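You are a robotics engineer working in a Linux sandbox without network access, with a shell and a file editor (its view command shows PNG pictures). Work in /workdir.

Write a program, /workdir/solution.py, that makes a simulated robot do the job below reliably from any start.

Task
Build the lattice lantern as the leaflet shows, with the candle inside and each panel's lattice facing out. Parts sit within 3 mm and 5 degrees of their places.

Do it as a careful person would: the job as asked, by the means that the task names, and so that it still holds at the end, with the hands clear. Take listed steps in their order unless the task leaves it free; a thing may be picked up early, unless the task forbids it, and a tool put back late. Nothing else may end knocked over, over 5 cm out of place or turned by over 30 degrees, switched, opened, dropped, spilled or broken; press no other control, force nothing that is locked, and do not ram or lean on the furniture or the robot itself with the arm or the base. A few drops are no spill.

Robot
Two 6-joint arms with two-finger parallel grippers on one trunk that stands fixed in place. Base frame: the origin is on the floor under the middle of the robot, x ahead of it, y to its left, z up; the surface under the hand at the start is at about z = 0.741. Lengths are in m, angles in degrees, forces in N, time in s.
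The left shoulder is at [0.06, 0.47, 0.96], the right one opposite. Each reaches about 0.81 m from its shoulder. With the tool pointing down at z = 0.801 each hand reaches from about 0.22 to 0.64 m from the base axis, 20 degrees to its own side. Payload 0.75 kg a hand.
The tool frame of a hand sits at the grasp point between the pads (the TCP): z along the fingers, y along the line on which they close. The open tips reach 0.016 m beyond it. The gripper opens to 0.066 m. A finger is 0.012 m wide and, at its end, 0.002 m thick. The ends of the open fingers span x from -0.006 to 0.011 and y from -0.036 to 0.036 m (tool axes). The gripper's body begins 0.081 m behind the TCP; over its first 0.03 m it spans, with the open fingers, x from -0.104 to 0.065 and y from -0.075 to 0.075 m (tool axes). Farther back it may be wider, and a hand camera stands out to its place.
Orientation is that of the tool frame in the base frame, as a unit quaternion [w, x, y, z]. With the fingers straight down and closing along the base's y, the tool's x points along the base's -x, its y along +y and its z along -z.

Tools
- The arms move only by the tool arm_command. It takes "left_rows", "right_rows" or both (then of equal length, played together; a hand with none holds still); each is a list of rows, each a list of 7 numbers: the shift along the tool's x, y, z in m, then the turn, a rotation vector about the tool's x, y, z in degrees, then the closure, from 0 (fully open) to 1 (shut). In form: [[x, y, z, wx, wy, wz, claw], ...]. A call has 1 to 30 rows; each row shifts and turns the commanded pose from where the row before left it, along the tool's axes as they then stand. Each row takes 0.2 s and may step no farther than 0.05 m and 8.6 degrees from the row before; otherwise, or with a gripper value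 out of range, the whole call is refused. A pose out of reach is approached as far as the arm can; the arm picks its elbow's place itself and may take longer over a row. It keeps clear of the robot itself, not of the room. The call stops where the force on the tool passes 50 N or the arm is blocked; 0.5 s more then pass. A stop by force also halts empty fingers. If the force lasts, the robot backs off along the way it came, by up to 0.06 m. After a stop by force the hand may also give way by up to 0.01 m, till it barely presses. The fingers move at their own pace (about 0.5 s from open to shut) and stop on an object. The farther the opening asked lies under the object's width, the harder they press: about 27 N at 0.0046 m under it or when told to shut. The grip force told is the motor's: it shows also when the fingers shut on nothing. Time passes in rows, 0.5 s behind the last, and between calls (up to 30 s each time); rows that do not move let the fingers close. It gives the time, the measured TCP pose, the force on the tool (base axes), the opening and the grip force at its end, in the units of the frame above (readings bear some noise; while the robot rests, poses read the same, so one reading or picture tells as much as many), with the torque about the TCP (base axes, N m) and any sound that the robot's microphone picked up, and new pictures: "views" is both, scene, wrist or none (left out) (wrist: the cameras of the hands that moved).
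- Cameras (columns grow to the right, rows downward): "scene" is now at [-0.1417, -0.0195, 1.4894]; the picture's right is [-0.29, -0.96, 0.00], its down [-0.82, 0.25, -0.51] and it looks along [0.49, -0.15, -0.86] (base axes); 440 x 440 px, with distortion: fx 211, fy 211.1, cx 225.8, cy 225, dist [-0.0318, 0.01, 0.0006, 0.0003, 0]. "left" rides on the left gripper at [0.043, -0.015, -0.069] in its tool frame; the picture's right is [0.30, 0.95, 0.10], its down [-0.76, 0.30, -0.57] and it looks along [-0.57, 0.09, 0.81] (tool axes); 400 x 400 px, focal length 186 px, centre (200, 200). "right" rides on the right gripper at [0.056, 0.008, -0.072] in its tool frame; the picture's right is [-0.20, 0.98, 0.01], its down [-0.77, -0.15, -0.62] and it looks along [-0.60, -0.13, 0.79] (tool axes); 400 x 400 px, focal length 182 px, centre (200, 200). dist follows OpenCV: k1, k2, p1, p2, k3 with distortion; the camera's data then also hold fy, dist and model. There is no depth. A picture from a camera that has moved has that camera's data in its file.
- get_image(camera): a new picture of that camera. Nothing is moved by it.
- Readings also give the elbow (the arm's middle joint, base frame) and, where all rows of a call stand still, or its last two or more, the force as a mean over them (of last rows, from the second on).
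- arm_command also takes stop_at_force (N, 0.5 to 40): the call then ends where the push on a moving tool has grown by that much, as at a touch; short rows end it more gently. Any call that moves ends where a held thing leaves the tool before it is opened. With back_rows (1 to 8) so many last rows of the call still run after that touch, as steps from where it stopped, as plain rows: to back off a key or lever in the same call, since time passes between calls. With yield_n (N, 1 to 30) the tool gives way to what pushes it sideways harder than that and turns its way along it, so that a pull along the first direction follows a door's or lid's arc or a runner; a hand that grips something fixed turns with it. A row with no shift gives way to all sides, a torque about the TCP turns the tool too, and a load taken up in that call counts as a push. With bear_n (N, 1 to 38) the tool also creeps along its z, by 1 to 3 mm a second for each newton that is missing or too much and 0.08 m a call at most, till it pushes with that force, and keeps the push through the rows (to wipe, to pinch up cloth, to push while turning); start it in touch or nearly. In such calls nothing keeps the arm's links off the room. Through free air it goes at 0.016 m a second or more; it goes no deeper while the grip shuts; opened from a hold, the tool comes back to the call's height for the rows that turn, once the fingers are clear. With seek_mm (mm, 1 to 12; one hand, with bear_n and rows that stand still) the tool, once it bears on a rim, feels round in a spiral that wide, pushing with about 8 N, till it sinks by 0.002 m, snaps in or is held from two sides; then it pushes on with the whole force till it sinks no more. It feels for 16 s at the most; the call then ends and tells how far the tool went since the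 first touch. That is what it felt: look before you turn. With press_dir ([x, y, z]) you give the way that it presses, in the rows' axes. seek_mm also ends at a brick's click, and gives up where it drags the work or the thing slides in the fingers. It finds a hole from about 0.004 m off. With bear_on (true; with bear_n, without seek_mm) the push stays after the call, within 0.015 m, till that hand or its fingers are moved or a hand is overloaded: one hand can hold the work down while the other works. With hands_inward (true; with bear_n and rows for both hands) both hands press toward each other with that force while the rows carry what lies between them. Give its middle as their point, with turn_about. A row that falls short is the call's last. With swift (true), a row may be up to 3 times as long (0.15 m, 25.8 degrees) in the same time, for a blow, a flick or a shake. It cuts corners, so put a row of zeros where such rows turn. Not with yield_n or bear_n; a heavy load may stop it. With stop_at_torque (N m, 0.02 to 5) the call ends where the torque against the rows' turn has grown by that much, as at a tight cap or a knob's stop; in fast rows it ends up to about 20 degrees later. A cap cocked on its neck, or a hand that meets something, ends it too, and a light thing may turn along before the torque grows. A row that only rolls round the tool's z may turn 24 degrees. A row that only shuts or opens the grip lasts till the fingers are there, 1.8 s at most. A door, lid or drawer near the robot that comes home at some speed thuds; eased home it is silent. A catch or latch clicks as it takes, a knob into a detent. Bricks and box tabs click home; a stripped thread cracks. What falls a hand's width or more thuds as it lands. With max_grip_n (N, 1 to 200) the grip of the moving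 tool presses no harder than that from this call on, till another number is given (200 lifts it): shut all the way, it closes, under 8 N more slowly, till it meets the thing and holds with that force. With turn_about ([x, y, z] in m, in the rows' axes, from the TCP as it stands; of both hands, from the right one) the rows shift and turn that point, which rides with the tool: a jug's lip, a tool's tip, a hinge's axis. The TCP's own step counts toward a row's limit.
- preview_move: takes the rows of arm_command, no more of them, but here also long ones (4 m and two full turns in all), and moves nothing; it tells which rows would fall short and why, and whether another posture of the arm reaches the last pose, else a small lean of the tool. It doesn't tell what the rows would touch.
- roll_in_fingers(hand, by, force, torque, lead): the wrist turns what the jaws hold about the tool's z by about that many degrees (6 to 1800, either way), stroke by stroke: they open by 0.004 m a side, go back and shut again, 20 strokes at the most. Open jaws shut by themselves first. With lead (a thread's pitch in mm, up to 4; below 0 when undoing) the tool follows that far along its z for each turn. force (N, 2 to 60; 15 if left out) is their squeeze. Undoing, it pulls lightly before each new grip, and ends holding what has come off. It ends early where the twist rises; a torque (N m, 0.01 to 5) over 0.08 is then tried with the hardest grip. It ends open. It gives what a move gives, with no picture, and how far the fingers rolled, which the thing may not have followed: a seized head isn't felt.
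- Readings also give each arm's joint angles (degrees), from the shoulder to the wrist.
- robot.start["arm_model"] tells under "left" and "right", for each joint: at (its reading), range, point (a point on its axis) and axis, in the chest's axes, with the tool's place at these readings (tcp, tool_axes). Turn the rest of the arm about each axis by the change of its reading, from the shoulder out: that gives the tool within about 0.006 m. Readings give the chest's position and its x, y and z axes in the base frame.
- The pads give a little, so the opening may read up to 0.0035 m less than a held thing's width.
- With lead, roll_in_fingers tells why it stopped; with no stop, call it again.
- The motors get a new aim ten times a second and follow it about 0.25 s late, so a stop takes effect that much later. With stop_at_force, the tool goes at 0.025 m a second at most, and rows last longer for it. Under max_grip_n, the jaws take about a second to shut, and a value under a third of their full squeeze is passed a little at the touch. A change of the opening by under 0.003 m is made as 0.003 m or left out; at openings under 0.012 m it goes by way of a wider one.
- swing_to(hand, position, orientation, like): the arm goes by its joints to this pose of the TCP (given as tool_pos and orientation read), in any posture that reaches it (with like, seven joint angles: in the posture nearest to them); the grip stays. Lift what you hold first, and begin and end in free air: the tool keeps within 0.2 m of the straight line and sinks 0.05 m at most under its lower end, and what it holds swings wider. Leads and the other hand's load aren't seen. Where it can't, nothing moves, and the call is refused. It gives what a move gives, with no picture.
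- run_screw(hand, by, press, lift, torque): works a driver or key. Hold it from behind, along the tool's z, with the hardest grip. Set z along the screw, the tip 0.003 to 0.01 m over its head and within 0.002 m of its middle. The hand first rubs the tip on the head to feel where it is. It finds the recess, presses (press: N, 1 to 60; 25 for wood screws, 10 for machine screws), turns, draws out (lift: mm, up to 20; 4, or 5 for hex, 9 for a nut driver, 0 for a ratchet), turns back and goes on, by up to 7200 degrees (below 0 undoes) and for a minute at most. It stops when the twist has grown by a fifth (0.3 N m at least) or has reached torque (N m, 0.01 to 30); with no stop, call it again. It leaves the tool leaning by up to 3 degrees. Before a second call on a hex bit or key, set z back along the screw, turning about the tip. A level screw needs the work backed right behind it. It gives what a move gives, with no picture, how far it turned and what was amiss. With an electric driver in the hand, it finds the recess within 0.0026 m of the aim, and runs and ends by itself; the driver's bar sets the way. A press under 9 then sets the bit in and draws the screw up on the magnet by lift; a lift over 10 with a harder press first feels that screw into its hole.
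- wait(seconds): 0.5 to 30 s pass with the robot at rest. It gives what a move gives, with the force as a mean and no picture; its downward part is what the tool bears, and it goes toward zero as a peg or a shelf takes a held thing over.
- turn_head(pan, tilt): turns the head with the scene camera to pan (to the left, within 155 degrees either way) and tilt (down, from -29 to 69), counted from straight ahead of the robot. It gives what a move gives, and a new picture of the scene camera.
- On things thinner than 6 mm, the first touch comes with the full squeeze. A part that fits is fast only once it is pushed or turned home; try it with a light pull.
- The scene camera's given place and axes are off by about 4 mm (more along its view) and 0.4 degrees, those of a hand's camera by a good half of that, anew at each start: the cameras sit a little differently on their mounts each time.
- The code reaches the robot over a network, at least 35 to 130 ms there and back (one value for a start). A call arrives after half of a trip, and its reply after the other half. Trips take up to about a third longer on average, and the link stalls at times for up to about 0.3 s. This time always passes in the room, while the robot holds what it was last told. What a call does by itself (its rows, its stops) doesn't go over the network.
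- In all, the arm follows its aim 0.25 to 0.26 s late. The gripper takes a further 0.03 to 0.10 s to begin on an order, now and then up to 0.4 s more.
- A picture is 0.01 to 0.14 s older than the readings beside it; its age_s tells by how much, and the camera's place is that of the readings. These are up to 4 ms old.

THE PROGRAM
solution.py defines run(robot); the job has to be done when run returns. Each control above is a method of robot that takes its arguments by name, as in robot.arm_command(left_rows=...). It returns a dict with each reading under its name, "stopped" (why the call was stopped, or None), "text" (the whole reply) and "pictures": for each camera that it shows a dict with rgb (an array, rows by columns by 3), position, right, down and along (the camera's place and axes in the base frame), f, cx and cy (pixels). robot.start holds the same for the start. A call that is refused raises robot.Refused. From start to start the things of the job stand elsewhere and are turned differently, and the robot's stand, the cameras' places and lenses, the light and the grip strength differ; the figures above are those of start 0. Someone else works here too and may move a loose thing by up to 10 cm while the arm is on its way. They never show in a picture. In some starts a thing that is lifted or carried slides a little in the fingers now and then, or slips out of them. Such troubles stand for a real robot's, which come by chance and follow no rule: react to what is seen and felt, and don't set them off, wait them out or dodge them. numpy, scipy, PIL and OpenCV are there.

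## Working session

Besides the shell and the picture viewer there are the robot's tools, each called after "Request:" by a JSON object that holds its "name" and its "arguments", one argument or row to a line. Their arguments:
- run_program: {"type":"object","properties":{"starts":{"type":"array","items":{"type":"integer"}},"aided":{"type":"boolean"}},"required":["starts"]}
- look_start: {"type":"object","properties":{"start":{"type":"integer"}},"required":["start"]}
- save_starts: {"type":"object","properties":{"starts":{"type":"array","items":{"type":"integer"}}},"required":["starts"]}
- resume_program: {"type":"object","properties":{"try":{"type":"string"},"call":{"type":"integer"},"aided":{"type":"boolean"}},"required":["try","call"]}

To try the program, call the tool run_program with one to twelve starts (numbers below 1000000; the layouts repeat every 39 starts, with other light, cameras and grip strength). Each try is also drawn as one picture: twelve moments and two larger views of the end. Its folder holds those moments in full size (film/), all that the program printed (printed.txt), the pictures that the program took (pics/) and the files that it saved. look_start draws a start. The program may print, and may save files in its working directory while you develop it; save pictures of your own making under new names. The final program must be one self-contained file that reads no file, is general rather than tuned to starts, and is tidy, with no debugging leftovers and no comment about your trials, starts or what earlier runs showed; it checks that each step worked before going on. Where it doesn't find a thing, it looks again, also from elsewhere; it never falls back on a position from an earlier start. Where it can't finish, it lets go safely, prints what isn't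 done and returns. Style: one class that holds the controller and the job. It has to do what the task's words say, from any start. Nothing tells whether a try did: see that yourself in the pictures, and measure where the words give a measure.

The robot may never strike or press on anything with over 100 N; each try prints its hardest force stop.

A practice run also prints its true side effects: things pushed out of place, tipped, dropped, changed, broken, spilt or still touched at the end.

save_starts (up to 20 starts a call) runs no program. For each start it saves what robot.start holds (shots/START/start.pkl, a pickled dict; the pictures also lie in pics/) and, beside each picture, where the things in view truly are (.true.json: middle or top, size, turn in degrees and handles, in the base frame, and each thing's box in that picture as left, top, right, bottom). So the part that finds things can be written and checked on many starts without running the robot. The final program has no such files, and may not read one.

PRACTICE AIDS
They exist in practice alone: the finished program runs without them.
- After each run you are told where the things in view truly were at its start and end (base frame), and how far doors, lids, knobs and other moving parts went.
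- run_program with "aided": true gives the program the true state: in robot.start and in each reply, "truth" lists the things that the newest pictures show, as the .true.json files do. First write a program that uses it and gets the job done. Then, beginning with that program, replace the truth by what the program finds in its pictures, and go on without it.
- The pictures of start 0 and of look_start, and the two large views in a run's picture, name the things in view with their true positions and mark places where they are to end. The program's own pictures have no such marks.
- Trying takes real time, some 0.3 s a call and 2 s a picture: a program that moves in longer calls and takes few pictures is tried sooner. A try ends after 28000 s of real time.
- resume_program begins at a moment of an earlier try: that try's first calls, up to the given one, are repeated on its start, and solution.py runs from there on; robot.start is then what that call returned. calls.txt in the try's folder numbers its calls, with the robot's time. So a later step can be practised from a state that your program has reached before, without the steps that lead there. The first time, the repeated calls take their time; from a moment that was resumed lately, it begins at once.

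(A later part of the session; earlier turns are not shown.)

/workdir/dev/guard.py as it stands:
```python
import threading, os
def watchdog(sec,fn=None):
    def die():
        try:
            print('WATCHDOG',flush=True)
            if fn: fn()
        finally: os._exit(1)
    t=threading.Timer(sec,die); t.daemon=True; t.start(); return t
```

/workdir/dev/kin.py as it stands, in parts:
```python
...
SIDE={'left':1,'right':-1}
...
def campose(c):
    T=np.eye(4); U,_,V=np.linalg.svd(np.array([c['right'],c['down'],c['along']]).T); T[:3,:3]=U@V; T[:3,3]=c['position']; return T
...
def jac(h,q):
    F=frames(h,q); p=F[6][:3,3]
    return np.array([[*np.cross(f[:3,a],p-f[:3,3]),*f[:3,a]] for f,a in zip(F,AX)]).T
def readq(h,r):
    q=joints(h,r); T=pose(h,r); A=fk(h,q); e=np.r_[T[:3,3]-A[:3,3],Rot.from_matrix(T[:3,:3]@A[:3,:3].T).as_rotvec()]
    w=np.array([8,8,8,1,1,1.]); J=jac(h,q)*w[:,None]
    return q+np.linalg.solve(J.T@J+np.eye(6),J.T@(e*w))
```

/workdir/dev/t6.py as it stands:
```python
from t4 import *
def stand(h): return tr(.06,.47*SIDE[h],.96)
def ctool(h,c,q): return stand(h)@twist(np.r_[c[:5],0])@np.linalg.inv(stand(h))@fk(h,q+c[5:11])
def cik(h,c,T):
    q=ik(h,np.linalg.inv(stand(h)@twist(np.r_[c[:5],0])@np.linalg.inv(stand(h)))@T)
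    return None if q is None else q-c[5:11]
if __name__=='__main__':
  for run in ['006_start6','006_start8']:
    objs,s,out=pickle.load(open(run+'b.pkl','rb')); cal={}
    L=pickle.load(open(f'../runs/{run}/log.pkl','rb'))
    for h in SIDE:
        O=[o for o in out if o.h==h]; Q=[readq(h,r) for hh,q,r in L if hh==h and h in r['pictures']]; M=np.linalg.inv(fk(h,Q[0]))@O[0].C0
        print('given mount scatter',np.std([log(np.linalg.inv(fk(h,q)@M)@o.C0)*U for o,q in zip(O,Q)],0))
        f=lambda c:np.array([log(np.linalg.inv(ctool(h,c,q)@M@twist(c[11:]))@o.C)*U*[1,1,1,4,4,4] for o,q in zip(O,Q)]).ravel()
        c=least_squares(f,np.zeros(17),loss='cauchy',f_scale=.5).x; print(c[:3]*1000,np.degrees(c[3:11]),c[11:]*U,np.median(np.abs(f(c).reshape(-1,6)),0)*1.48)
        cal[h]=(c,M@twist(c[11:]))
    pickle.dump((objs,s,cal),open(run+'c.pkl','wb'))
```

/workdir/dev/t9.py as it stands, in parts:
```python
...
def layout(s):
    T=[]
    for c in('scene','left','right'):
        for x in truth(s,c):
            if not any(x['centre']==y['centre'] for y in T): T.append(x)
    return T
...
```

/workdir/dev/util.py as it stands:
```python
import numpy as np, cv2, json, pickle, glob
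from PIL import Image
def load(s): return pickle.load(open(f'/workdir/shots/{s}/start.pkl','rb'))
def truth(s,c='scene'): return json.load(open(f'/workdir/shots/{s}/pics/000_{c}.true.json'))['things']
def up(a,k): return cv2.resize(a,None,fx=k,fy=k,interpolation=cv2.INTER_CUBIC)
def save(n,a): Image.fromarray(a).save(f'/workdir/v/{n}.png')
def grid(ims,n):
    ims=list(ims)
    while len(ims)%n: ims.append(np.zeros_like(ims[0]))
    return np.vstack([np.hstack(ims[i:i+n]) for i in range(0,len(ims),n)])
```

```bash
cd /workdir; cat dev/vis.py; cat dev/drive.py; cat solution.py
```

```text
import numpy as np, cv2, itertools
from types import SimpleNamespace as NS
from kin import *
cv2.setNumThreads(1)
def box(x,y,z0,z1,cx=0,cy=0): return [[cx-x/2,cy-y/2,z0],[cx+x/2,cy+y/2,z1]]
def carve(solids,cuts=(),rings=()):
    solids,cuts=np.array(solids,float),np.array(cuts,float).reshape(-1,2,3)
    grid=[np.unique(np.concatenate([solids,cuts])[:,:,a]) for a in range(3)]
    mid=np.stack(np.meshgrid(*[(g[1:]+g[:-1])/2 for g in grid],indexing='ij'),-1)[...,None,:]
    inside=lambda b:((mid>b[:,0])&(mid<b[:,1])).all(-1).any(-1)
    full=inside(solids)&~inside(cuts)
    S=[];eid=0;I=np.eye(3)
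    for a in range(3):
        b,c=(a+1)%3,(a+2)%3; F=np.pad(full.transpose(a,b,c),((0,0),(1,1),(1,1)))
        for j,k,u,v in itertools.product(range(len(grid[b])),range(len(grid[c])),(0,1),(0,1)):
            on=(F[:,j:j+2,k:k+2].sum((1,2))==1)&F[:,j+u,k+v]
            ends=np.flatnonzero(np.diff(np.r_[0,on,0]))
            for lo,hi in grid[a][ends].reshape(-1,2):
                n=int((hi-lo-1)/2)
                for i in range(n):
                    S.append([*(I[a]*((lo+hi)/2+2*i-n+1)+I[b]*grid[b][j]+I[c]*grid[c][k]),*I[a],*I[b]*(1-2*u),*I[c]*(1-2*v),eid,i-n//2])
                eid+=1
    for r,z,side,up in rings:
        for i,t in enumerate(np.arange(60)*np.pi/30):
            d=np.array([np.cos(t),np.sin(t),0]); S.append([*(r*d+z*I[2]),-d[1],d[0],0,*side*d,*up*I[2],eid+i//15,i])
        eid+=4
    boxes=[];left=full.copy()
    while left.any():
        lo=np.argwhere(left)[0];hi=lo+1
        for a in (2,1,0):
            while hi[a]<full.shape[a] and full[tuple(map(slice,lo,hi+I[a].astype(int)))].all(): hi[a]+=1
        left[tuple(map(slice,lo,hi))]=False
        boxes.append([[g[i] for g,i in zip(grid,e)] for e in (lo,hi)])
    S=np.array(S)
    return NS(p=S[:,:3]/1000,t=S[:,3:6],n1=S[:,6:9],n2=S[:,9:12],edge=S[:,12].astype(int),k=S[:,13].astype(int),boxes=np.array(boxes)/1000)
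C4=[(1,1),(-1,1),(-1,-1),(1,-1)]
def shapes(hp=52,hw=11,rr=20.5,gw=7.5,gd=5,tw=10,sw=7.5):
  return {'lantern base':carve([box(148,148,-11,11)],[box(hw,hw,-2,11,hp*a,hp*b) for a,b in C4],[(rr,11,-1,1)]),
'grooved post':carve([box(20,20,-55,55),box(tw,tw,-67,66)],[box(gd,gw,-55,55,10-gd/2,0),box(gw,gd,-55,55,0,10-gd/2)]),
'lattice panel':carve([box(93,6,-54.5,54.5)]),
'top rail':carve([box(156,20,-7,7)],[box(hw,hw,-7,7,hp),box(hw,hw,-7,7,-hp),box(13,20,1,7)]),
'dark handle bar':carve([box(168,12,-11,11)]),
'post holder':carve([box(120,120,-14,14)]),
'panel holder':carve([box(110,220,-14,14)],[box(110,sw,-4,14,0,y) for y in(-84,-28,28,84)])}
SH=shapes()
def proj(cam,p): return p[...,:2]/p[...,2:]*cam['f']+[cam['cx']-.5,cam['cy']-.5]
def app(T,p): return p@T[:3,:3].T+T[:3,3]
def hidden(P,eye,T,boxes):
    Ti=np.linalg.inv(T); p=app(Ti,P); d=app(Ti,eye)-p; d=1/np.where(np.abs(d)<1e-9,1e-9,d)
    def hit(p,d,b):
        a=(b[:,0]+1e-4-p[:,None])*d[:,None]; c=(b[:,1]-1e-4-p[:,None])*d[:,None]
        return (np.maximum(np.minimum(a,c).max(-1),0)<np.minimum(np.maximum(a,c).min(-1),1)).any(1)
    m=hit(p,d,np.array([[boxes[:,0].min(0),boxes[:,1].max(0)]]))
    m[m]=hit(p[m],d[m],boxes); return m
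def samples(cam,C,objs,s,mask):
    out=[];Ci=np.linalg.inv(C);eye=C[:3,3]
    for i,o in enumerate(objs):
        sh=SH[o.name]; e=app(np.linalg.inv(o.T),eye)-sh.p*s
        M=Ci@o.T; p=app(M,sh.p*s); m=(np.maximum((e*sh.n1).sum(1),(e*sh.n2).sum(1))>0)&(p[:,2]>.02)
        u=proj(cam,p); t=proj(cam,p+.002*sh.t@M[:3,:3].T)-u; l=np.linalg.norm(t,axis=1)+1e-9
        m&=(u>5).all(1)&(u<394).all(1)&(sh.k%np.ceil(3/l)==0)&(l>.25)
        j=np.flatnonzero(m); j=j[~mask[u[j,1].round().astype(int),u[j,0].round().astype(int)]]
        out.append((np.full(len(j),i),j,app(o.T,sh.p[j]*s),u[j],t[j]/l[j,None],sh.edge[j]+1000*i))
    out=[np.concatenate(x) for x in zip(*out)]
    m=np.ones(len(out[0]),bool)
    for o in objs: m[m]=~hidden(out[2][m],eye,o.T,SH[o.name].boxes*s)
    r=NS(**dict(zip(['obj','j','P','u','t','edge'],[x[m] for x in out]))); r.n=np.c_[-r.t[:,1],r.t[:,0]]; return r
def peaks(img,S,rng):
    k=np.arange(-2*rng-2,2*rng+3)/2
    g=(S.u[:,None]+k[:,None]*S.n[:,None]).astype(np.float32)
    pr=sum(cv2.remap(img,g+(a*S.t[:,None]).astype(np.float32),None,cv2.INTER_CUBIC,borderMode=cv2.BORDER_REPLICATE) for a in(-1,0,1))/3
    d=pr[:,2:]-pr[:,:-2]; lum=d.mean(-1,keepdims=True); mag=np.sqrt(lum[...,0]**2+2*((d-lum)**2).sum(-1))
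    a,b,c=mag[:,:-2],mag[:,1:-1],mag[:,2:]; pk=(b>a)&(b>=c)&(b>5)
    off=k[2:-2]+.25*(a-c)/np.minimum(a-2*b+c,-1e-6)
    return np.where(pk,off,99),np.where(pk,b,0)
def twist(x):
    T=np.eye(4); T[:3,:3]=Rot.from_rotvec(x[3:]).as_matrix(); T[:3,3]=x[:3]; return T
def coarse(img,cam,C,S,rng=24):
    g=cv2.GaussianBlur(img,(0,0),1.2); f=np.dstack([(g[...,0]-g[...,1])/(g.sum(-1)+30),(g[...,1]-g[...,2])/(g.sum(-1)+30)])
    gx,gy=cv2.Sobel(f,-1,1,0),cv2.Sobel(f,-1,0,1); xx,yy,xy=(gx*gx).sum(-1),(gy*gy).sum(-1),(gx*gy).sum(-1)
    E=cv2.GaussianBlur(np.dstack([xx-yy,2*xy])/(xx+yy+.02)[...,None],(0,0),1.)
    best=(-9,);sel=slice(None,None,len(S.u)//400+1)
    sh=np.mgrid[-rng:rng+1:2,-rng:rng+1:2].reshape(2,-1).T; c=S.u.mean(0)
    for a in np.radians([-6,-4,-2,0,2,4,6]):
      for z in (.96,1,1.04):
        u=(S.u[sel]-c)@rot(2,a)[:2,:2].T*z+c; th=2*(np.arctan2(S.n[sel,1],S.n[sel,0])+a)
        v=cv2.remap(E,(sh[:,None]+u).astype(np.float32),None,cv2.INTER_LINEAR); sc=v[...,0]@np.cos(th)+v[...,1]@np.sin(th)
        i=sc.argmax()
        if sc[i]>best[0]: best=(sc[i],u+sh[i])
    from scipy.optimize import least_squares
    x=least_squares(lambda x:np.r_[(proj(cam,app(np.linalg.inv(C@twist(x)),S.P[sel]))-best[1]).ravel()/20,x[:3]/.008,x[3:]/.06],np.zeros(6)).x
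    return C@twist(x)
def fitcam(img,cam,C,objs,s,mask,stages=((8,3),(4,1.5),(2,.6))):
    for rng,sig in stages:
        S=samples(cam,C,objs,s,mask); off,st=peaks(img,S,rng)
        for it in range(5):
            p=app(np.linalg.inv(C),S.P); cur=((proj(cam,p)-S.u)*S.n).sum(1)
            r=off-cur[:,None]; w=st/(st+15)*np.exp(-.5*(r/sig/1.5)**2); i=w.argmax(1); a=np.arange(len(i)); r=r[a,i]; w=w[a,i]
            g=np.c_[S.n,-(S.n*p[:,:2]).sum(1)/p[:,2]]*cam['f']/p[:,2:]
            J=-np.c_[g,np.cross(p,g)]; cnt=np.bincount(S.edge)[S.edge]; W=w/(.3**2+cnt*.2**2/2)
            H=J.T@(J*W[:,None]); x=np.linalg.solve(H+np.diag([1e5]*3+[3e3]*3),J.T@(W*r)); C=C@twist(x)
    S.m=S.u+off[a,i][:,None]*S.n; S.w=w; S.r=r; S.W=W
    return C,S,H
def overlay(rgb,S,k=3):
    im=cv2.resize(rgb,None,fx=k,fy=k,interpolation=cv2.INTER_CUBIC)
    for u,w in zip(S.u,getattr(S,'w',np.ones(len(S.u)))): cv2.circle(im,tuple(((u+.5)*k-.5).round().astype(int).tolist()),1,(0,255,255) if w>.2 else (255,0,255),-1)
    return im
from kin import *
import pickle
LO=np.radians([-170,-100,20,-170,-100,-170]);HI=np.radians([170,66,170,170,121,170])
def ok(q): return q is not None and (q>LO).all() and (q<HI).all() and abs(q[4])>.03
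class D:
    def __init__(s,robot):
        s.r=robot; s.log=[('start',None,robot.start)]; s.q={}; s.g={'left':0,'right':0}; s.last=robot.start
        s.cam={h:np.linalg.inv(pose(h,robot.start))@campose(robot.start['pictures'][h]) for h in SIDE}
        for h in SIDE:
            T=tr(.36,.42*SIDE[h],1.08)@DOWN
            robot.swing_to(hand=h,position=list(T[:3,3]),orientation=quat(T)); s.q[h]=ik(h,T)
        s.home=dict(s.q)
    def send(s,h,P,views,**k):
        rows=[row(a,b,s.g[h]) for a,b in zip(P,P[1:])]+[[0]*6+[s.g[h]]]*2
        while rows:
            r=s.r.arm_command(**{h+'_rows':rows[:30]},views=views if len(rows)<=30 else 'none',**k); rows=rows[30:]
            if r['stopped'] or 'out of reach' in r['text']: print(len(s.log),r['text'][-300:])
        s.last=r; s.log.append((h,s.q[h].copy(),r)); return r
    def goq(s,h,q,views='none',n=None):
        q0=s.q[h]; n=n or int(np.degrees(np.abs(q-q0).sum())/7)+1; s.q[h]=q
        return s.send(h,[fk(h,q0+(q-q0)*i/n) for i in range(n+1)],views)
    def go(s,h,T,views='none',step=.02,**k):
        A=fk(h,s.q[h]); rv=Rot.from_matrix(A[:3,:3].T@T[:3,:3]).as_rotvec(); n=int(max(np.linalg.norm(T[:3,3]-A[:3,3])/step,np.linalg.norm(rv)/.13))+1
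        P=[]
        for i in range(n+1):
            B=np.eye(4); B[:3,:3]=A[:3,:3]@Rot.from_rotvec(rv*i/n).as_matrix(); B[:3,3]=A[:3,3]+(T[:3,3]-A[:3,3])*i/n; P.append(B)
        s.q[h]=ik(h,T); return s.send(h,P,views,**k)
    def pic(s,h):
        r=s.r.get_image(camera=h); s.log.append((h,None,r)); return r
    def save(s): pickle.dump(s.log,open('log.pkl','wb'))
import os; os.environ['OMP_NUM_THREADS']='1'
import sys; sys.path.insert(0,'/workdir/dev')
from drive import *
from t6 import ctool,cik
from guard import watchdog
np.set_printoptions(precision=2,suppress=True,linewidth=200)
def run(robot):
    d=D(robot); watchdog(900,d.save)
    try: body(robot,d)
    finally: d.save()
def body(robot,d):
    objs,s,cal=pickle.load(open('/workdir/dev/006_start6c.pkl','rb'))
    B=np.radians([0,-1.4,-.45,0,-.05,0]); Dd=np.radians([.18,1.2,.45,.2,.2,.18])
    def go(h,T,n=8,views='none'):
        g=cik(h,cal[h][0],T); assert ok(g),(h,T,g)
        q=readq(h,d.last); sg=np.clip((g-q)/np.radians(.1),-1,1); n=max(n,int(np.degrees(np.abs(g-q).sum())/5))
        Q=[d.q[h]]+[q+(g-q)*k/n+B+Dd*sg for k in range(1,n+1)]; d.q[h]=Q[-1]
        return d.send(h,[fk(h,x) for x in Q],views)
    def grip(h,g):
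        d.g[h]=g; r=d.send(h,[np.eye(4)]*4,'wrist'); print(h,g,r[h+'_width'],r[h+'_grasp_force'])
    def both(tag):
        r=robot.arm_command(left_rows=[[0]*6+[d.g['left']]],right_rows=[[0]*6+[d.g['right']]],views='wrist'); d.log.append((tag,None,r))
    d.last=robot.wait(seconds=.5)
    def eye(h,p,z,dist=.13):
        a=np.arctan2(p[1]-.47*SIDE[h],p[0]-.06); go(h,tr(p[0],p[1],z)@rot(2,a)@tr(-dist)@rot(1,-.9 if z>1.05 else -.75)@DOWN); return a
    a=eye('right',(.36,.07),1.07,.17)
    for k in (90,135,180,225,270):
        go('left',tr(.36,.07,.98)@rot(2,a-np.radians(k))@DOWN); both('grip')
    for g in (.25,.5,.75,1): grip('left',g)
    both('grip'); go('left',tr(.36,.07,.98)@rot(2,a-np.pi)@DOWN); both('grip'); grip('left',.3)
    def show(h,o,G,tag,z,lift=.12):
        oh='left' if h=='right' else 'right'; T=o.T@G
        Tu=T.copy(); Tu[2,3]=max(T[2,3]+lift,.99)
        go(h,Tu); go(h,tr(z=.04)@T); go(h,T,12); go(h,T,4); grip(h,1); go(h,tr(z=.03)@T,8); go(h,Tu,12,'wrist')
        p=(.33,.05*SIDE[h]); a=eye(oh,p,z,.09)
        for k in (90,135):
            go(h,tr(*p,1.0)@rot(2,a-SIDE[h]*np.radians(k))@DOWN); both(tag)
        eye(oh,p,1.04,.17)
        return T,Tu
    hb=[o for o in objs if o.name=='dark handle bar'][0]
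    T,Tu=show('left',hb,tr(z=.008)@DOWN,'bar',.99)
    go('left',Tu); go('left',tr(z=.04)@T); go('left',T); grip('left',.3); go('left',Tu)
    show('left',[o for o in objs if o.name=='grooved post'][2],tr(z=.04)@DOWN,'post',.91)
    go('left',tr(.3,.2,1.06)@rot(2,-.8)@rot(1,-.5)@DOWN); grip('right',.5)
    o=[o for o in objs if o.name=='lattice panel'][0]; T=o.T@tr(z=.045)@DOWN
    go('right',tr(z=.13)@T);go('right',tr(z=.04)@T); go('right',T,12); grip('right',1); go('right',tr(z=.03)@T); go('right',tr(z=.13)@T,12,'wrist')
    go('left',tr(.3,-.06,.93)@rot(2,-1.15)@tr(-.17)@rot(1,-.6)@DOWN)
    for k in (25,70,115):
        go('right',tr(.3,-.06,1.0)@rot(2,np.radians(k))@DOWN); both('panel')
```

```bash
cd /workdir; cat dev/t6.py dev/t9.py dev/t4.py; python -c "
import sys; sys.path.insert(0,'dev')
from util import *
s=load(0); print(s.keys()); print({k:(v if k!='rgb' else v.shape) for k,v in s['pictures']['scene'].items()}); print(truth(0)[:3])
import numpy, scipy, cv2; print(numpy.__version__, scipy.__version__, cv2.__version__)"; nproc; free -g; python --version
```

```text
from t4 import *
def stand(h): return tr(.06,.47*SIDE[h],.96)
def ctool(h,c,q): return stand(h)@twist(np.r_[c[:5],0])@np.linalg.inv(stand(h))@fk(h,q+c[5:11])
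def cik(h,c,T):
    q=ik(h,np.linalg.inv(stand(h)@twist(np.r_[c[:5],0])@np.linalg.inv(stand(h)))@T)
    return None if q is None else q-c[5:11]
if __name__=='__main__':
  for run in ['006_start6','006_start8']:
    objs,s,out=pickle.load(open(run+'b.pkl','rb')); cal={}
    L=pickle.load(open(f'../runs/{run}/log.pkl','rb'))
    for h in SIDE:
        O=[o for o in out if o.h==h]; Q=[readq(h,r) for hh,q,r in L if hh==h and h in r['pictures']]; M=np.linalg.inv(fk(h,Q[0]))@O[0].C0
        print('given mount scatter',np.std([log(np.linalg.inv(fk(h,q)@M)@o.C0)*U for o,q in zip(O,Q)],0))
        f=lambda c:np.array([log(np.linalg.inv(ctool(h,c,q)@M@twist(c[11:]))@o.C)*U*[1,1,1,4,4,4] for o,q in zip(O,Q)]).ravel()
        c=least_squares(f,np.zeros(17),loss='cauchy',f_scale=.5).x; print(c[:3]*1000,np.degrees(c[3:11]),c[11:]*U,np.median(np.abs(f(c).reshape(-1,6)),0)*1.48)
        cal[h]=(c,M@twist(c[11:]))
    pickle.dump((objs,s,cal),open(run+'c.pkl','wb'))
from util import *
from kin import *
def layout(s):
    T=[]
    for c in('scene','left','right'):
        for x in truth(s,c):
            if not any(x['centre']==y['centre'] for y in T): T.append(x)
    return T
def margin(h,T):
    w=T[:3,3]-.1998*T[:3,2]-[.06,.47*SIDE[h],.96]; return .6058-np.linalg.norm(w)
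if __name__=='__main__':
  for s in range(39):
    o={}
    for x in layout(s):
        n=x['name']; z=x['foot_top_z'][1]
        cfg={'lattice panel':([0],75,-.01+.035),'grooved post':([0,90],75,-.03+.03),'top rail':([0],45,.03),'dark handle bar':([0],45,.03),'lantern base':([0,90],45,.04)}.get(n)
        if not cfg: continue
        m=[max(margin(h,tr(*x['centre'][:2],z+cfg[2])@rot(2,np.radians(x['yaw']+a))@rot(1,np.radians(t))@DOWN) for a in cfg[0] for t in range(-cfg[1],cfg[1]+1,15)) for h in SIDE]
        o.setdefault(n[-4:],[]).append(m)
    print(s,*[k+' '+','.join('%d/%d'%(a*100,b*100) for a,b in (v if k!='post' else [np.min(v,0)])) for k,v in o.items()],sep=' | ')
import os; os.environ['OMP_NUM_THREADS']='1'
from util import *
from vis import *
import sys,time
from scipy.optimize import least_squares
np.set_printoptions(precision=2,suppress=True,linewidth=200)
AX=[2,1,1,0,1,0]
def jac(h,q):
    F=frames(h,q); p=F[6][:3,3]
    return np.array([[*np.cross(f[:3,a],p-f[:3,3]),*f[:3,a]] for f,a in zip(F,AX)]).T
def grav(h,q):
    F=frames(h,q); M=[(1,.79,[.02,0,.226]),(2,.32,[.106,0,0]),(3,.41,[.25,0,0]),(4,.115,[.047,0,.01]),(5,.85,[.1,0,.015])]
    t=np.zeros(6)
    for k,m,c in M:
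        c=app(F[k],np.array(c))
        for j in range(k+1): t[j]+=np.cross(c-F[j][:3,3],[0,0,-9.81*m])@F[j][:3,AX[j]]
    return t
def log(D): return np.r_[D[:3,3],Rot.from_matrix(D[:3,:3]).as_rotvec()]
def adj(T):
    R,p=T[:3,:3],T[:3,3]; A=np.zeros((6,6)); A[:3,:3]=A[3:,3:]=R; A[:3,3:]=np.cross(p,R.T).T; return A
U=np.array([1000]*3+[57.3]*3)
def design(o,terms):
    J=jac(o.h,o.q); Rt=np.kron(np.eye(2),o.T[:3,:3].T); J=Rt@J; g=grav(o.h,o.q)
    sh=tr(.06,.47*SIDE[o.h],.96)
    F=frames(o.h,o.q)
    c={'mount':np.eye(6)/U,'off':J[:,1:5]/57.3,'base':adj(np.linalg.inv(o.T)@sh)/U,'grav':(J*g)[:,1:]/57.3,'gain':J*o.q/57.3,'err':J*(o.qc-o.q),'sgn':(J*np.tanh(g/.05))[:,3:]/57.3,
       'sin':np.c_[J*np.sin(o.q),J*np.cos(o.q)]/57.3,'sin2':np.c_[J*np.sin(2*o.q),J*np.cos(2*o.q)]/57.3,
       'len':np.array([np.r_[o.T[:3,:3].T@F[k][:3,a],0,0,0] for k,a in((1,2),(2,0))]).T/1000}
    return [c[t] for t in terms]
if __name__=='__main__':
  for run in ['006_start6','006_start8']:
    objs,s,out=pickle.load(open(run+'b.pkl','rb'))
    for h in SIDE:
        O=[o for o in out if o.h==h]; print(run,h)
        Y=np.array([log(np.linalg.inv(o.T)@o.C@np.linalg.inv(o.C0)@o.T) for o in O]); w=U*[1,1,1,4,4,4]
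        for terms in [t.split(',') for t in sys.argv[1:]]:
            D=[design(o,terms) for o in O]; A=np.array([np.hstack(d) for d in D]); Aw=(A*w[:,None]).reshape(-1,A.shape[2])
            x=np.linalg.solve(Aw.T@Aw+.01*np.eye(Aw.shape[1]),Aw.T@(Y*w).ravel()); r=(Y-A@x)*U
            print('  ',terms,r.std(0))
        for t,v in zip(terms,np.split(x,np.cumsum([d.shape[1] for d in D[0]]))): print('      ',t,v)
dict_keys(['stopped', 'text', 'clock', 'left_tool_pos', 'left_orientation', 'left_force', 'left_wrist_torque', 'left_width', 'left_grasp_force', 'left_joint angles', 'left_elbow', 'right_tool_pos', 'right_orientation', 'right_force', 'right_wrist_torque', 'right_width', 'right_grasp_force', 'right_joint angles', 'right_elbow', 'chest position', 'chest axes', 'head pan, tilt', 'pictures', 'arm_model'])
{'position': array([-0.1417, -0.0195,  1.4894]), 'right': array([-0.2862, -0.9582,  0.    ]), 'down': array([-0.8233,  0.2459, -0.5116]), 'along': array([ 0.4902, -0.1464, -0.8592]), 'f': 211.0, 'cx': 225.8, 'cy': 225.0, 'fy': 211.1, 'dist': array([-0.0318,  0.01  ,  0.0006,  0.0003,  0.    ]), 'model': 'radial', 'age_s': 0.039, 'rgb': (440, 440, 3)}
[{'name': 'lantern base', 'centre': [0.407, -0.061, 0.752], 'size': [0.146, 0.146, 0.022], 'yaw': -4.0, 'tilt': 0, 'foot_top_z': [0.741, 0.763], 'box': [179, 189, 218, 224]}, {'name': 'grooved post', 'centre': [0.49, 0.115, 0.823], 'size': [0.02, 0.02, 0.133], 'yaw': -67.0, 'tilt': 0, 'foot_top_z': [0.757, 0.889], 'box': [142, 178, 157, 201]}, {'name': 'grooved post', 'centre': [0.554, 0.143, 0.823], 'size': [0.02, 0.02, 0.133], 'yaw': 24.0, 'tilt': 0, 'foot_top_z': [0.757, 0.889], 'box': [134, 169, 147, 191]}]
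2.3.5 1.16.1 4.12.0
2
               total        used        free      shared  buff/cache   available
Mem:               3           0           3           0           0           3
Swap:              0           0           0
Python 3.13.15
```

View /workdir/start0/pics/000_scene.png

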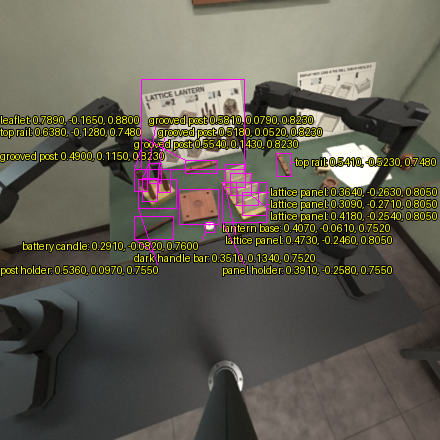

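```bash
cd /workdir/dev; cat > u1.py <<'E'
from util import *
from kin import *
ims=[]
for s in range(0,39,2):
    c=load(s)['pictures']['scene']; C=np.linalg.inv(campose(c))
    x,y=np.meshgrid(np.arange(.8,.14,-.0035),np.arange(.62,-.7,-.0035),indexing='ij'); P=np.dstack([x,y,x*0+.755])@C[:3,:3].T+C[:3,3]
    u=cv2.projectPoints(P.reshape(-1,3),np.zeros(3),np.zeros(3),np.array([[c['f'],0,c['cx']-.5],[0,c['fy'],c['cy']-.5],[0,0,1]]),c['dist'])[0].reshape(*x.shape,2).astype(np.float32)
    im=cv2.remap(c['rgb'],u,None,cv2.INTER_CUBIC); cv2.putText(im,str(s),(3,15),0,.5,(255,255,0)); ims.append(im)
save('a',grid(ims,4))
E
python u1.py; cat > u2.py <<'E'
from util import *
from kin import *
np.set_printoptions(precision=3,suppress=True,linewidth=200)
for run in ['006_start6','006_start8','009_start6']:
  L=pickle.load(open(f'../runs/{run}/log.pkl','rb'))
  for h in SIDE:
    E=[];T=[]
    for hh,qc,r in L:
        if hh==h and qc is not None:
            q=readq(h,r); E.append(qc-q); T.append(-jac(h,q).T@np.r_[r[h+'_force'],r[h+'_wrist_torque']])
    E=np.diff(E,axis=0);T=np.diff(T,axis=0)
    k=(E*T).sum(0)/(E*E).sum(0); print(run,h,len(E),k,'res',(T-E*k).std(0),'T',T.std(0))
E
python u2.py
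```

```text
006_start6 left 66 [ 62.785  -0.321 211.262   2.249  -3.475   4.41 ] res [1.009 1.837 3.24  0.408 2.79  0.044] T [1.055 1.837 4.373 0.408 2.79  0.057]
006_start6 right 66 [ 43.345  -9.394 224.472   9.086 -88.983  -0.724] res [1.295 1.412 3.342 0.415 3.179 0.056] T [1.318 1.438 4.465 0.426 3.256 0.056]
006_start8 left 66 [ 22.699   2.177 168.58   -4.095  63.33    2.91 ] res [0.995 1.193 3.182 0.322 2.621 0.052] T [1.003 1.194 3.701 0.323 2.651 0.056]
006_start8 right 66 [ 63.025  -0.83  -21.584  -2.052 100.113   0.54 ] res [0.946 1.29  3.693 0.297 2.724 0.048] T [1.044 1.29  3.724 0.298 2.971 0.048]
009_start6 left 35 [ 47.042  21.563 267.576  -0.368 -66.895   0.718] res [0.347 1.44  1.704 0.139 1.671 0.035] T [0.363 1.513 2.562 0.139 1.694 0.036]
009_start6 right 14 [-17.243  23.798 259.572   0.746 194.621   1.574] res [0.324 1.267 2.269 0.087 2.357 0.05 ] T [0.325 1.411 3.922 0.087 2.575 0.051]
```

View /workdir/v/a.png

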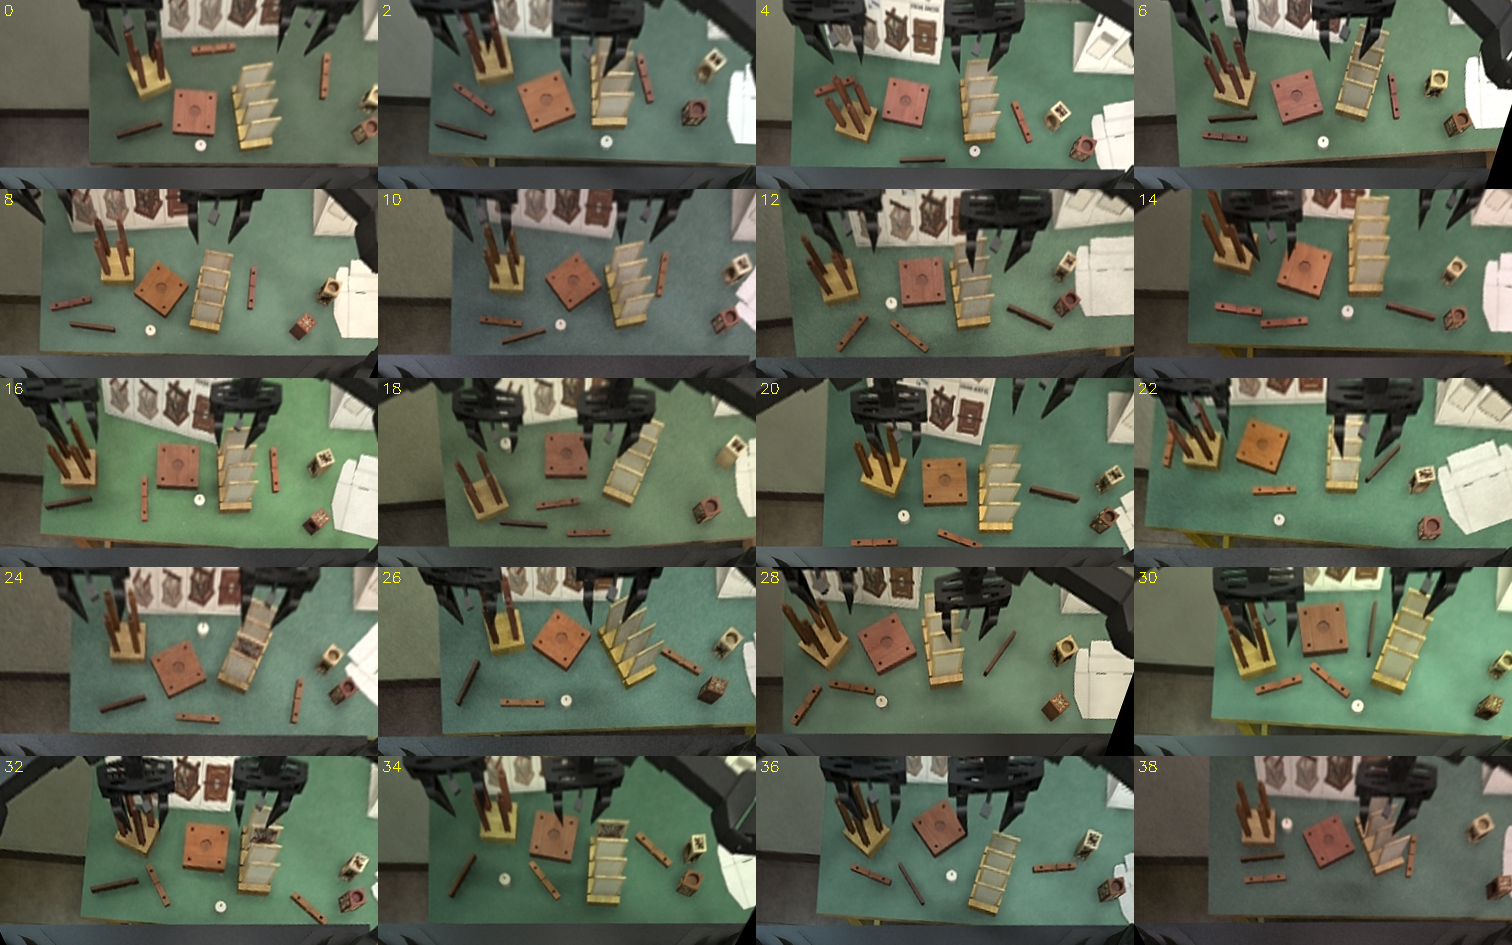

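```bash
cd /workdir/dev; cat > u3.py <<'E'
from util import *
from kin import *
from t9 import layout
np.set_printoptions(precision=2,suppress=True,linewidth=200)
R={};L=[]
for s in range(39):
  for cam in('scene','left','right'):
    c=load(s)['pictures'][cam]; C=np.linalg.inv(campose(c)); im=np.log(c['rgb'].astype(np.float32)+8)
    F=np.dstack([im[...,0]-im[...,1],im[...,1]-im[...,2],im.mean(-1)])
    def at(P):
        u=cv2.projectPoints(P@C[:3,:3].T+C[:3,3],np.zeros(3),np.zeros(3),np.array([[c['f'],0,c['cx']-.5],[0,c['f'],c['cy']-.5],[0,0,1]]),c.get('dist',np.zeros(5)))[0].astype(np.float32)
        return cv2.remap(F,u,None,cv2.INTER_LINEAR,borderValue=(np.nan,)*3)[:,0]
    g=np.mgrid[.24:.6:.01,-.4:.35:.01].reshape(2,-1).T; v=at(np.c_[g,g[:,0]*0+.74]); v=v[~np.isnan(v[:,0])]; v=v[v[:,0]<np.percentile(v[:,0],50)]; t=np.median(v,0); R.setdefault('table '+cam,[]).append(t)
    if cam!='scene': continue
    R.setdefault('table sd',[]).append(v.std(0))
    for x in layout(s):
        n=x['name']
        if n=='leaflet' and s<3: print(x)
        if n not in('lantern base','top rail','dark handle bar','battery candle','post holder','panel holder'):
            if s==2 and 'p' not in n[-6:]: print(x)
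            continue
        g=np.mgrid[-.016:.017:.002,-.016:.017:.002].reshape(2,-1).T; v=at(np.c_[g+x['centre'][:2],g[:,0]*0+x['centre'][2]+.005])-t
        v=np.median(v[np.argsort(-v[:,2 if 'candle' in n else 0])[:60]],0); R.setdefault(n,[]).append(v)
        if n in('top rail','dark handle bar'): R.setdefault(n+'-base',[]).append(v-R['lantern base'][-1])
for k,v in R.items(): print(k.ljust(22),*np.percentile(v,[0,5,50,95,100],axis=0).T)
E
python u3.py
```

```text
{'name': 'leaflet', 'centre': [0.789, -0.165, 0.88], 'size': [0.441, 0.202, 0.279], 'yaw': -89.0, 'tilt': 0, 'foot_top_z': [0.741, 1.02], 'box': [141, 79, 244, 169]}Traceback (most recent call last):
  File "/workdir/dev/u3.py", line 13, in <module>
    g=np.mgrid[.24:.6:.01,-.4:.35:.01].reshape(2,-1).T; v=at(np.c_[g,g[:,0]*0+.74]); v=v[~np.isnan(v[:,0])]; v=v[v[:,0]<np.percentile(v[:,0],50)]; t=np.median(v,0); R.setdefault('table '+cam,[]).append(t)
                                                                                                                        ~~~~~~~~~~~~~^^^^^^^^^^^
    return _quantile_unchecked(
        a, q, axis, out, overwrite_input, method, keepdims, weights)
    return _ureduce(a,
                    func=_quantile_ureduce_func,
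    ...<5 lines>...
                    overwrite_input=overwrite_input,
                    method=method)
    r = func(a, **kwargs)
    result = _quantile(arr,
                       quantiles=q,
    ...<2 lines>...
                       out=out,
                       weights=wgt)
    slices_having_nans = np.isnan(arr[-1, ...])
                                  ~~~^^^^^^^^^
IndexError: index -1 is out of bounds for axis 0 with size 0
```

```bash
cd /workdir/dev; sed -i "s/for cam in('scene','left','right')/for cam in('scene',)/" u3.py; python u3.py 2>&1 | cut -c1-220
```

```text
{'name': 'leaflet', 'centre': [0.789, -0.165, 0.88], 'size': [0.441, 0.202, 0.279], 'yaw': -89.0, 'tilt': 0, 'foot_top_z': [0.741, 1.02], 'box': [141, 79, 244, 169]}
table scene            [-0.34 -0.33 -0.23 -0.13 -0.1 ] [0.04 0.1  0.18 0.27 0.33] [4.41 4.48 4.67 4.81 4.85]
table sd               [0.01 0.01 0.01 0.02 0.02] [0.01 0.01 0.01 0.02 0.02] [0.08 0.09 0.11 0.14 0.16]
lantern base           [0.53 0.54 0.63 0.72 0.76] [-0.1  -0.07  0.12  0.32  0.46] [-0.42 -0.38 -0.08  0.17  0.23]
battery candle         [0.17 0.17 0.23 0.32 0.35] [-0.23 -0.16 -0.08 -0.02  0.  ] [0.5  0.58 0.78 0.89 1.  ]
top rail               [0.19 0.43 0.56 0.71 0.73] [-0.11 -0.06  0.12  0.26  0.43] [-1.44 -0.57 -0.08  0.13  0.24]
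top rail-base          [-0.47 -0.18 -0.06  0.07  0.1 ] [-0.28 -0.23 -0.02  0.17  0.31] [-1.43 -0.5  -0.02  0.26  0.43]
dark handle bar        [0.26 0.31 0.41 0.56 0.63] [-0.07 -0.02  0.08  0.19  0.19] [-1.14 -1.1  -0.73 -0.31 -0.26]
dark handle bar-base   [-0.37 -0.32 -0.19 -0.07 -0.01] [-0.47 -0.24 -0.05  0.13  0.15] [-1.09 -1.01 -0.64 -0.05  0.11]
panel holder           [0.21 0.23 0.34 0.42 0.54] [-0.13 -0.01  0.11  0.33  0.43] [-0.98 -0.14  0.23  0.47  0.59]
post holder            [0.29 0.34 0.58 0.74 0.76] [0.01 0.14 0.36 0.68 0.82] [-1.39 -1.24 -0.6   0.32  0.5 ]
```

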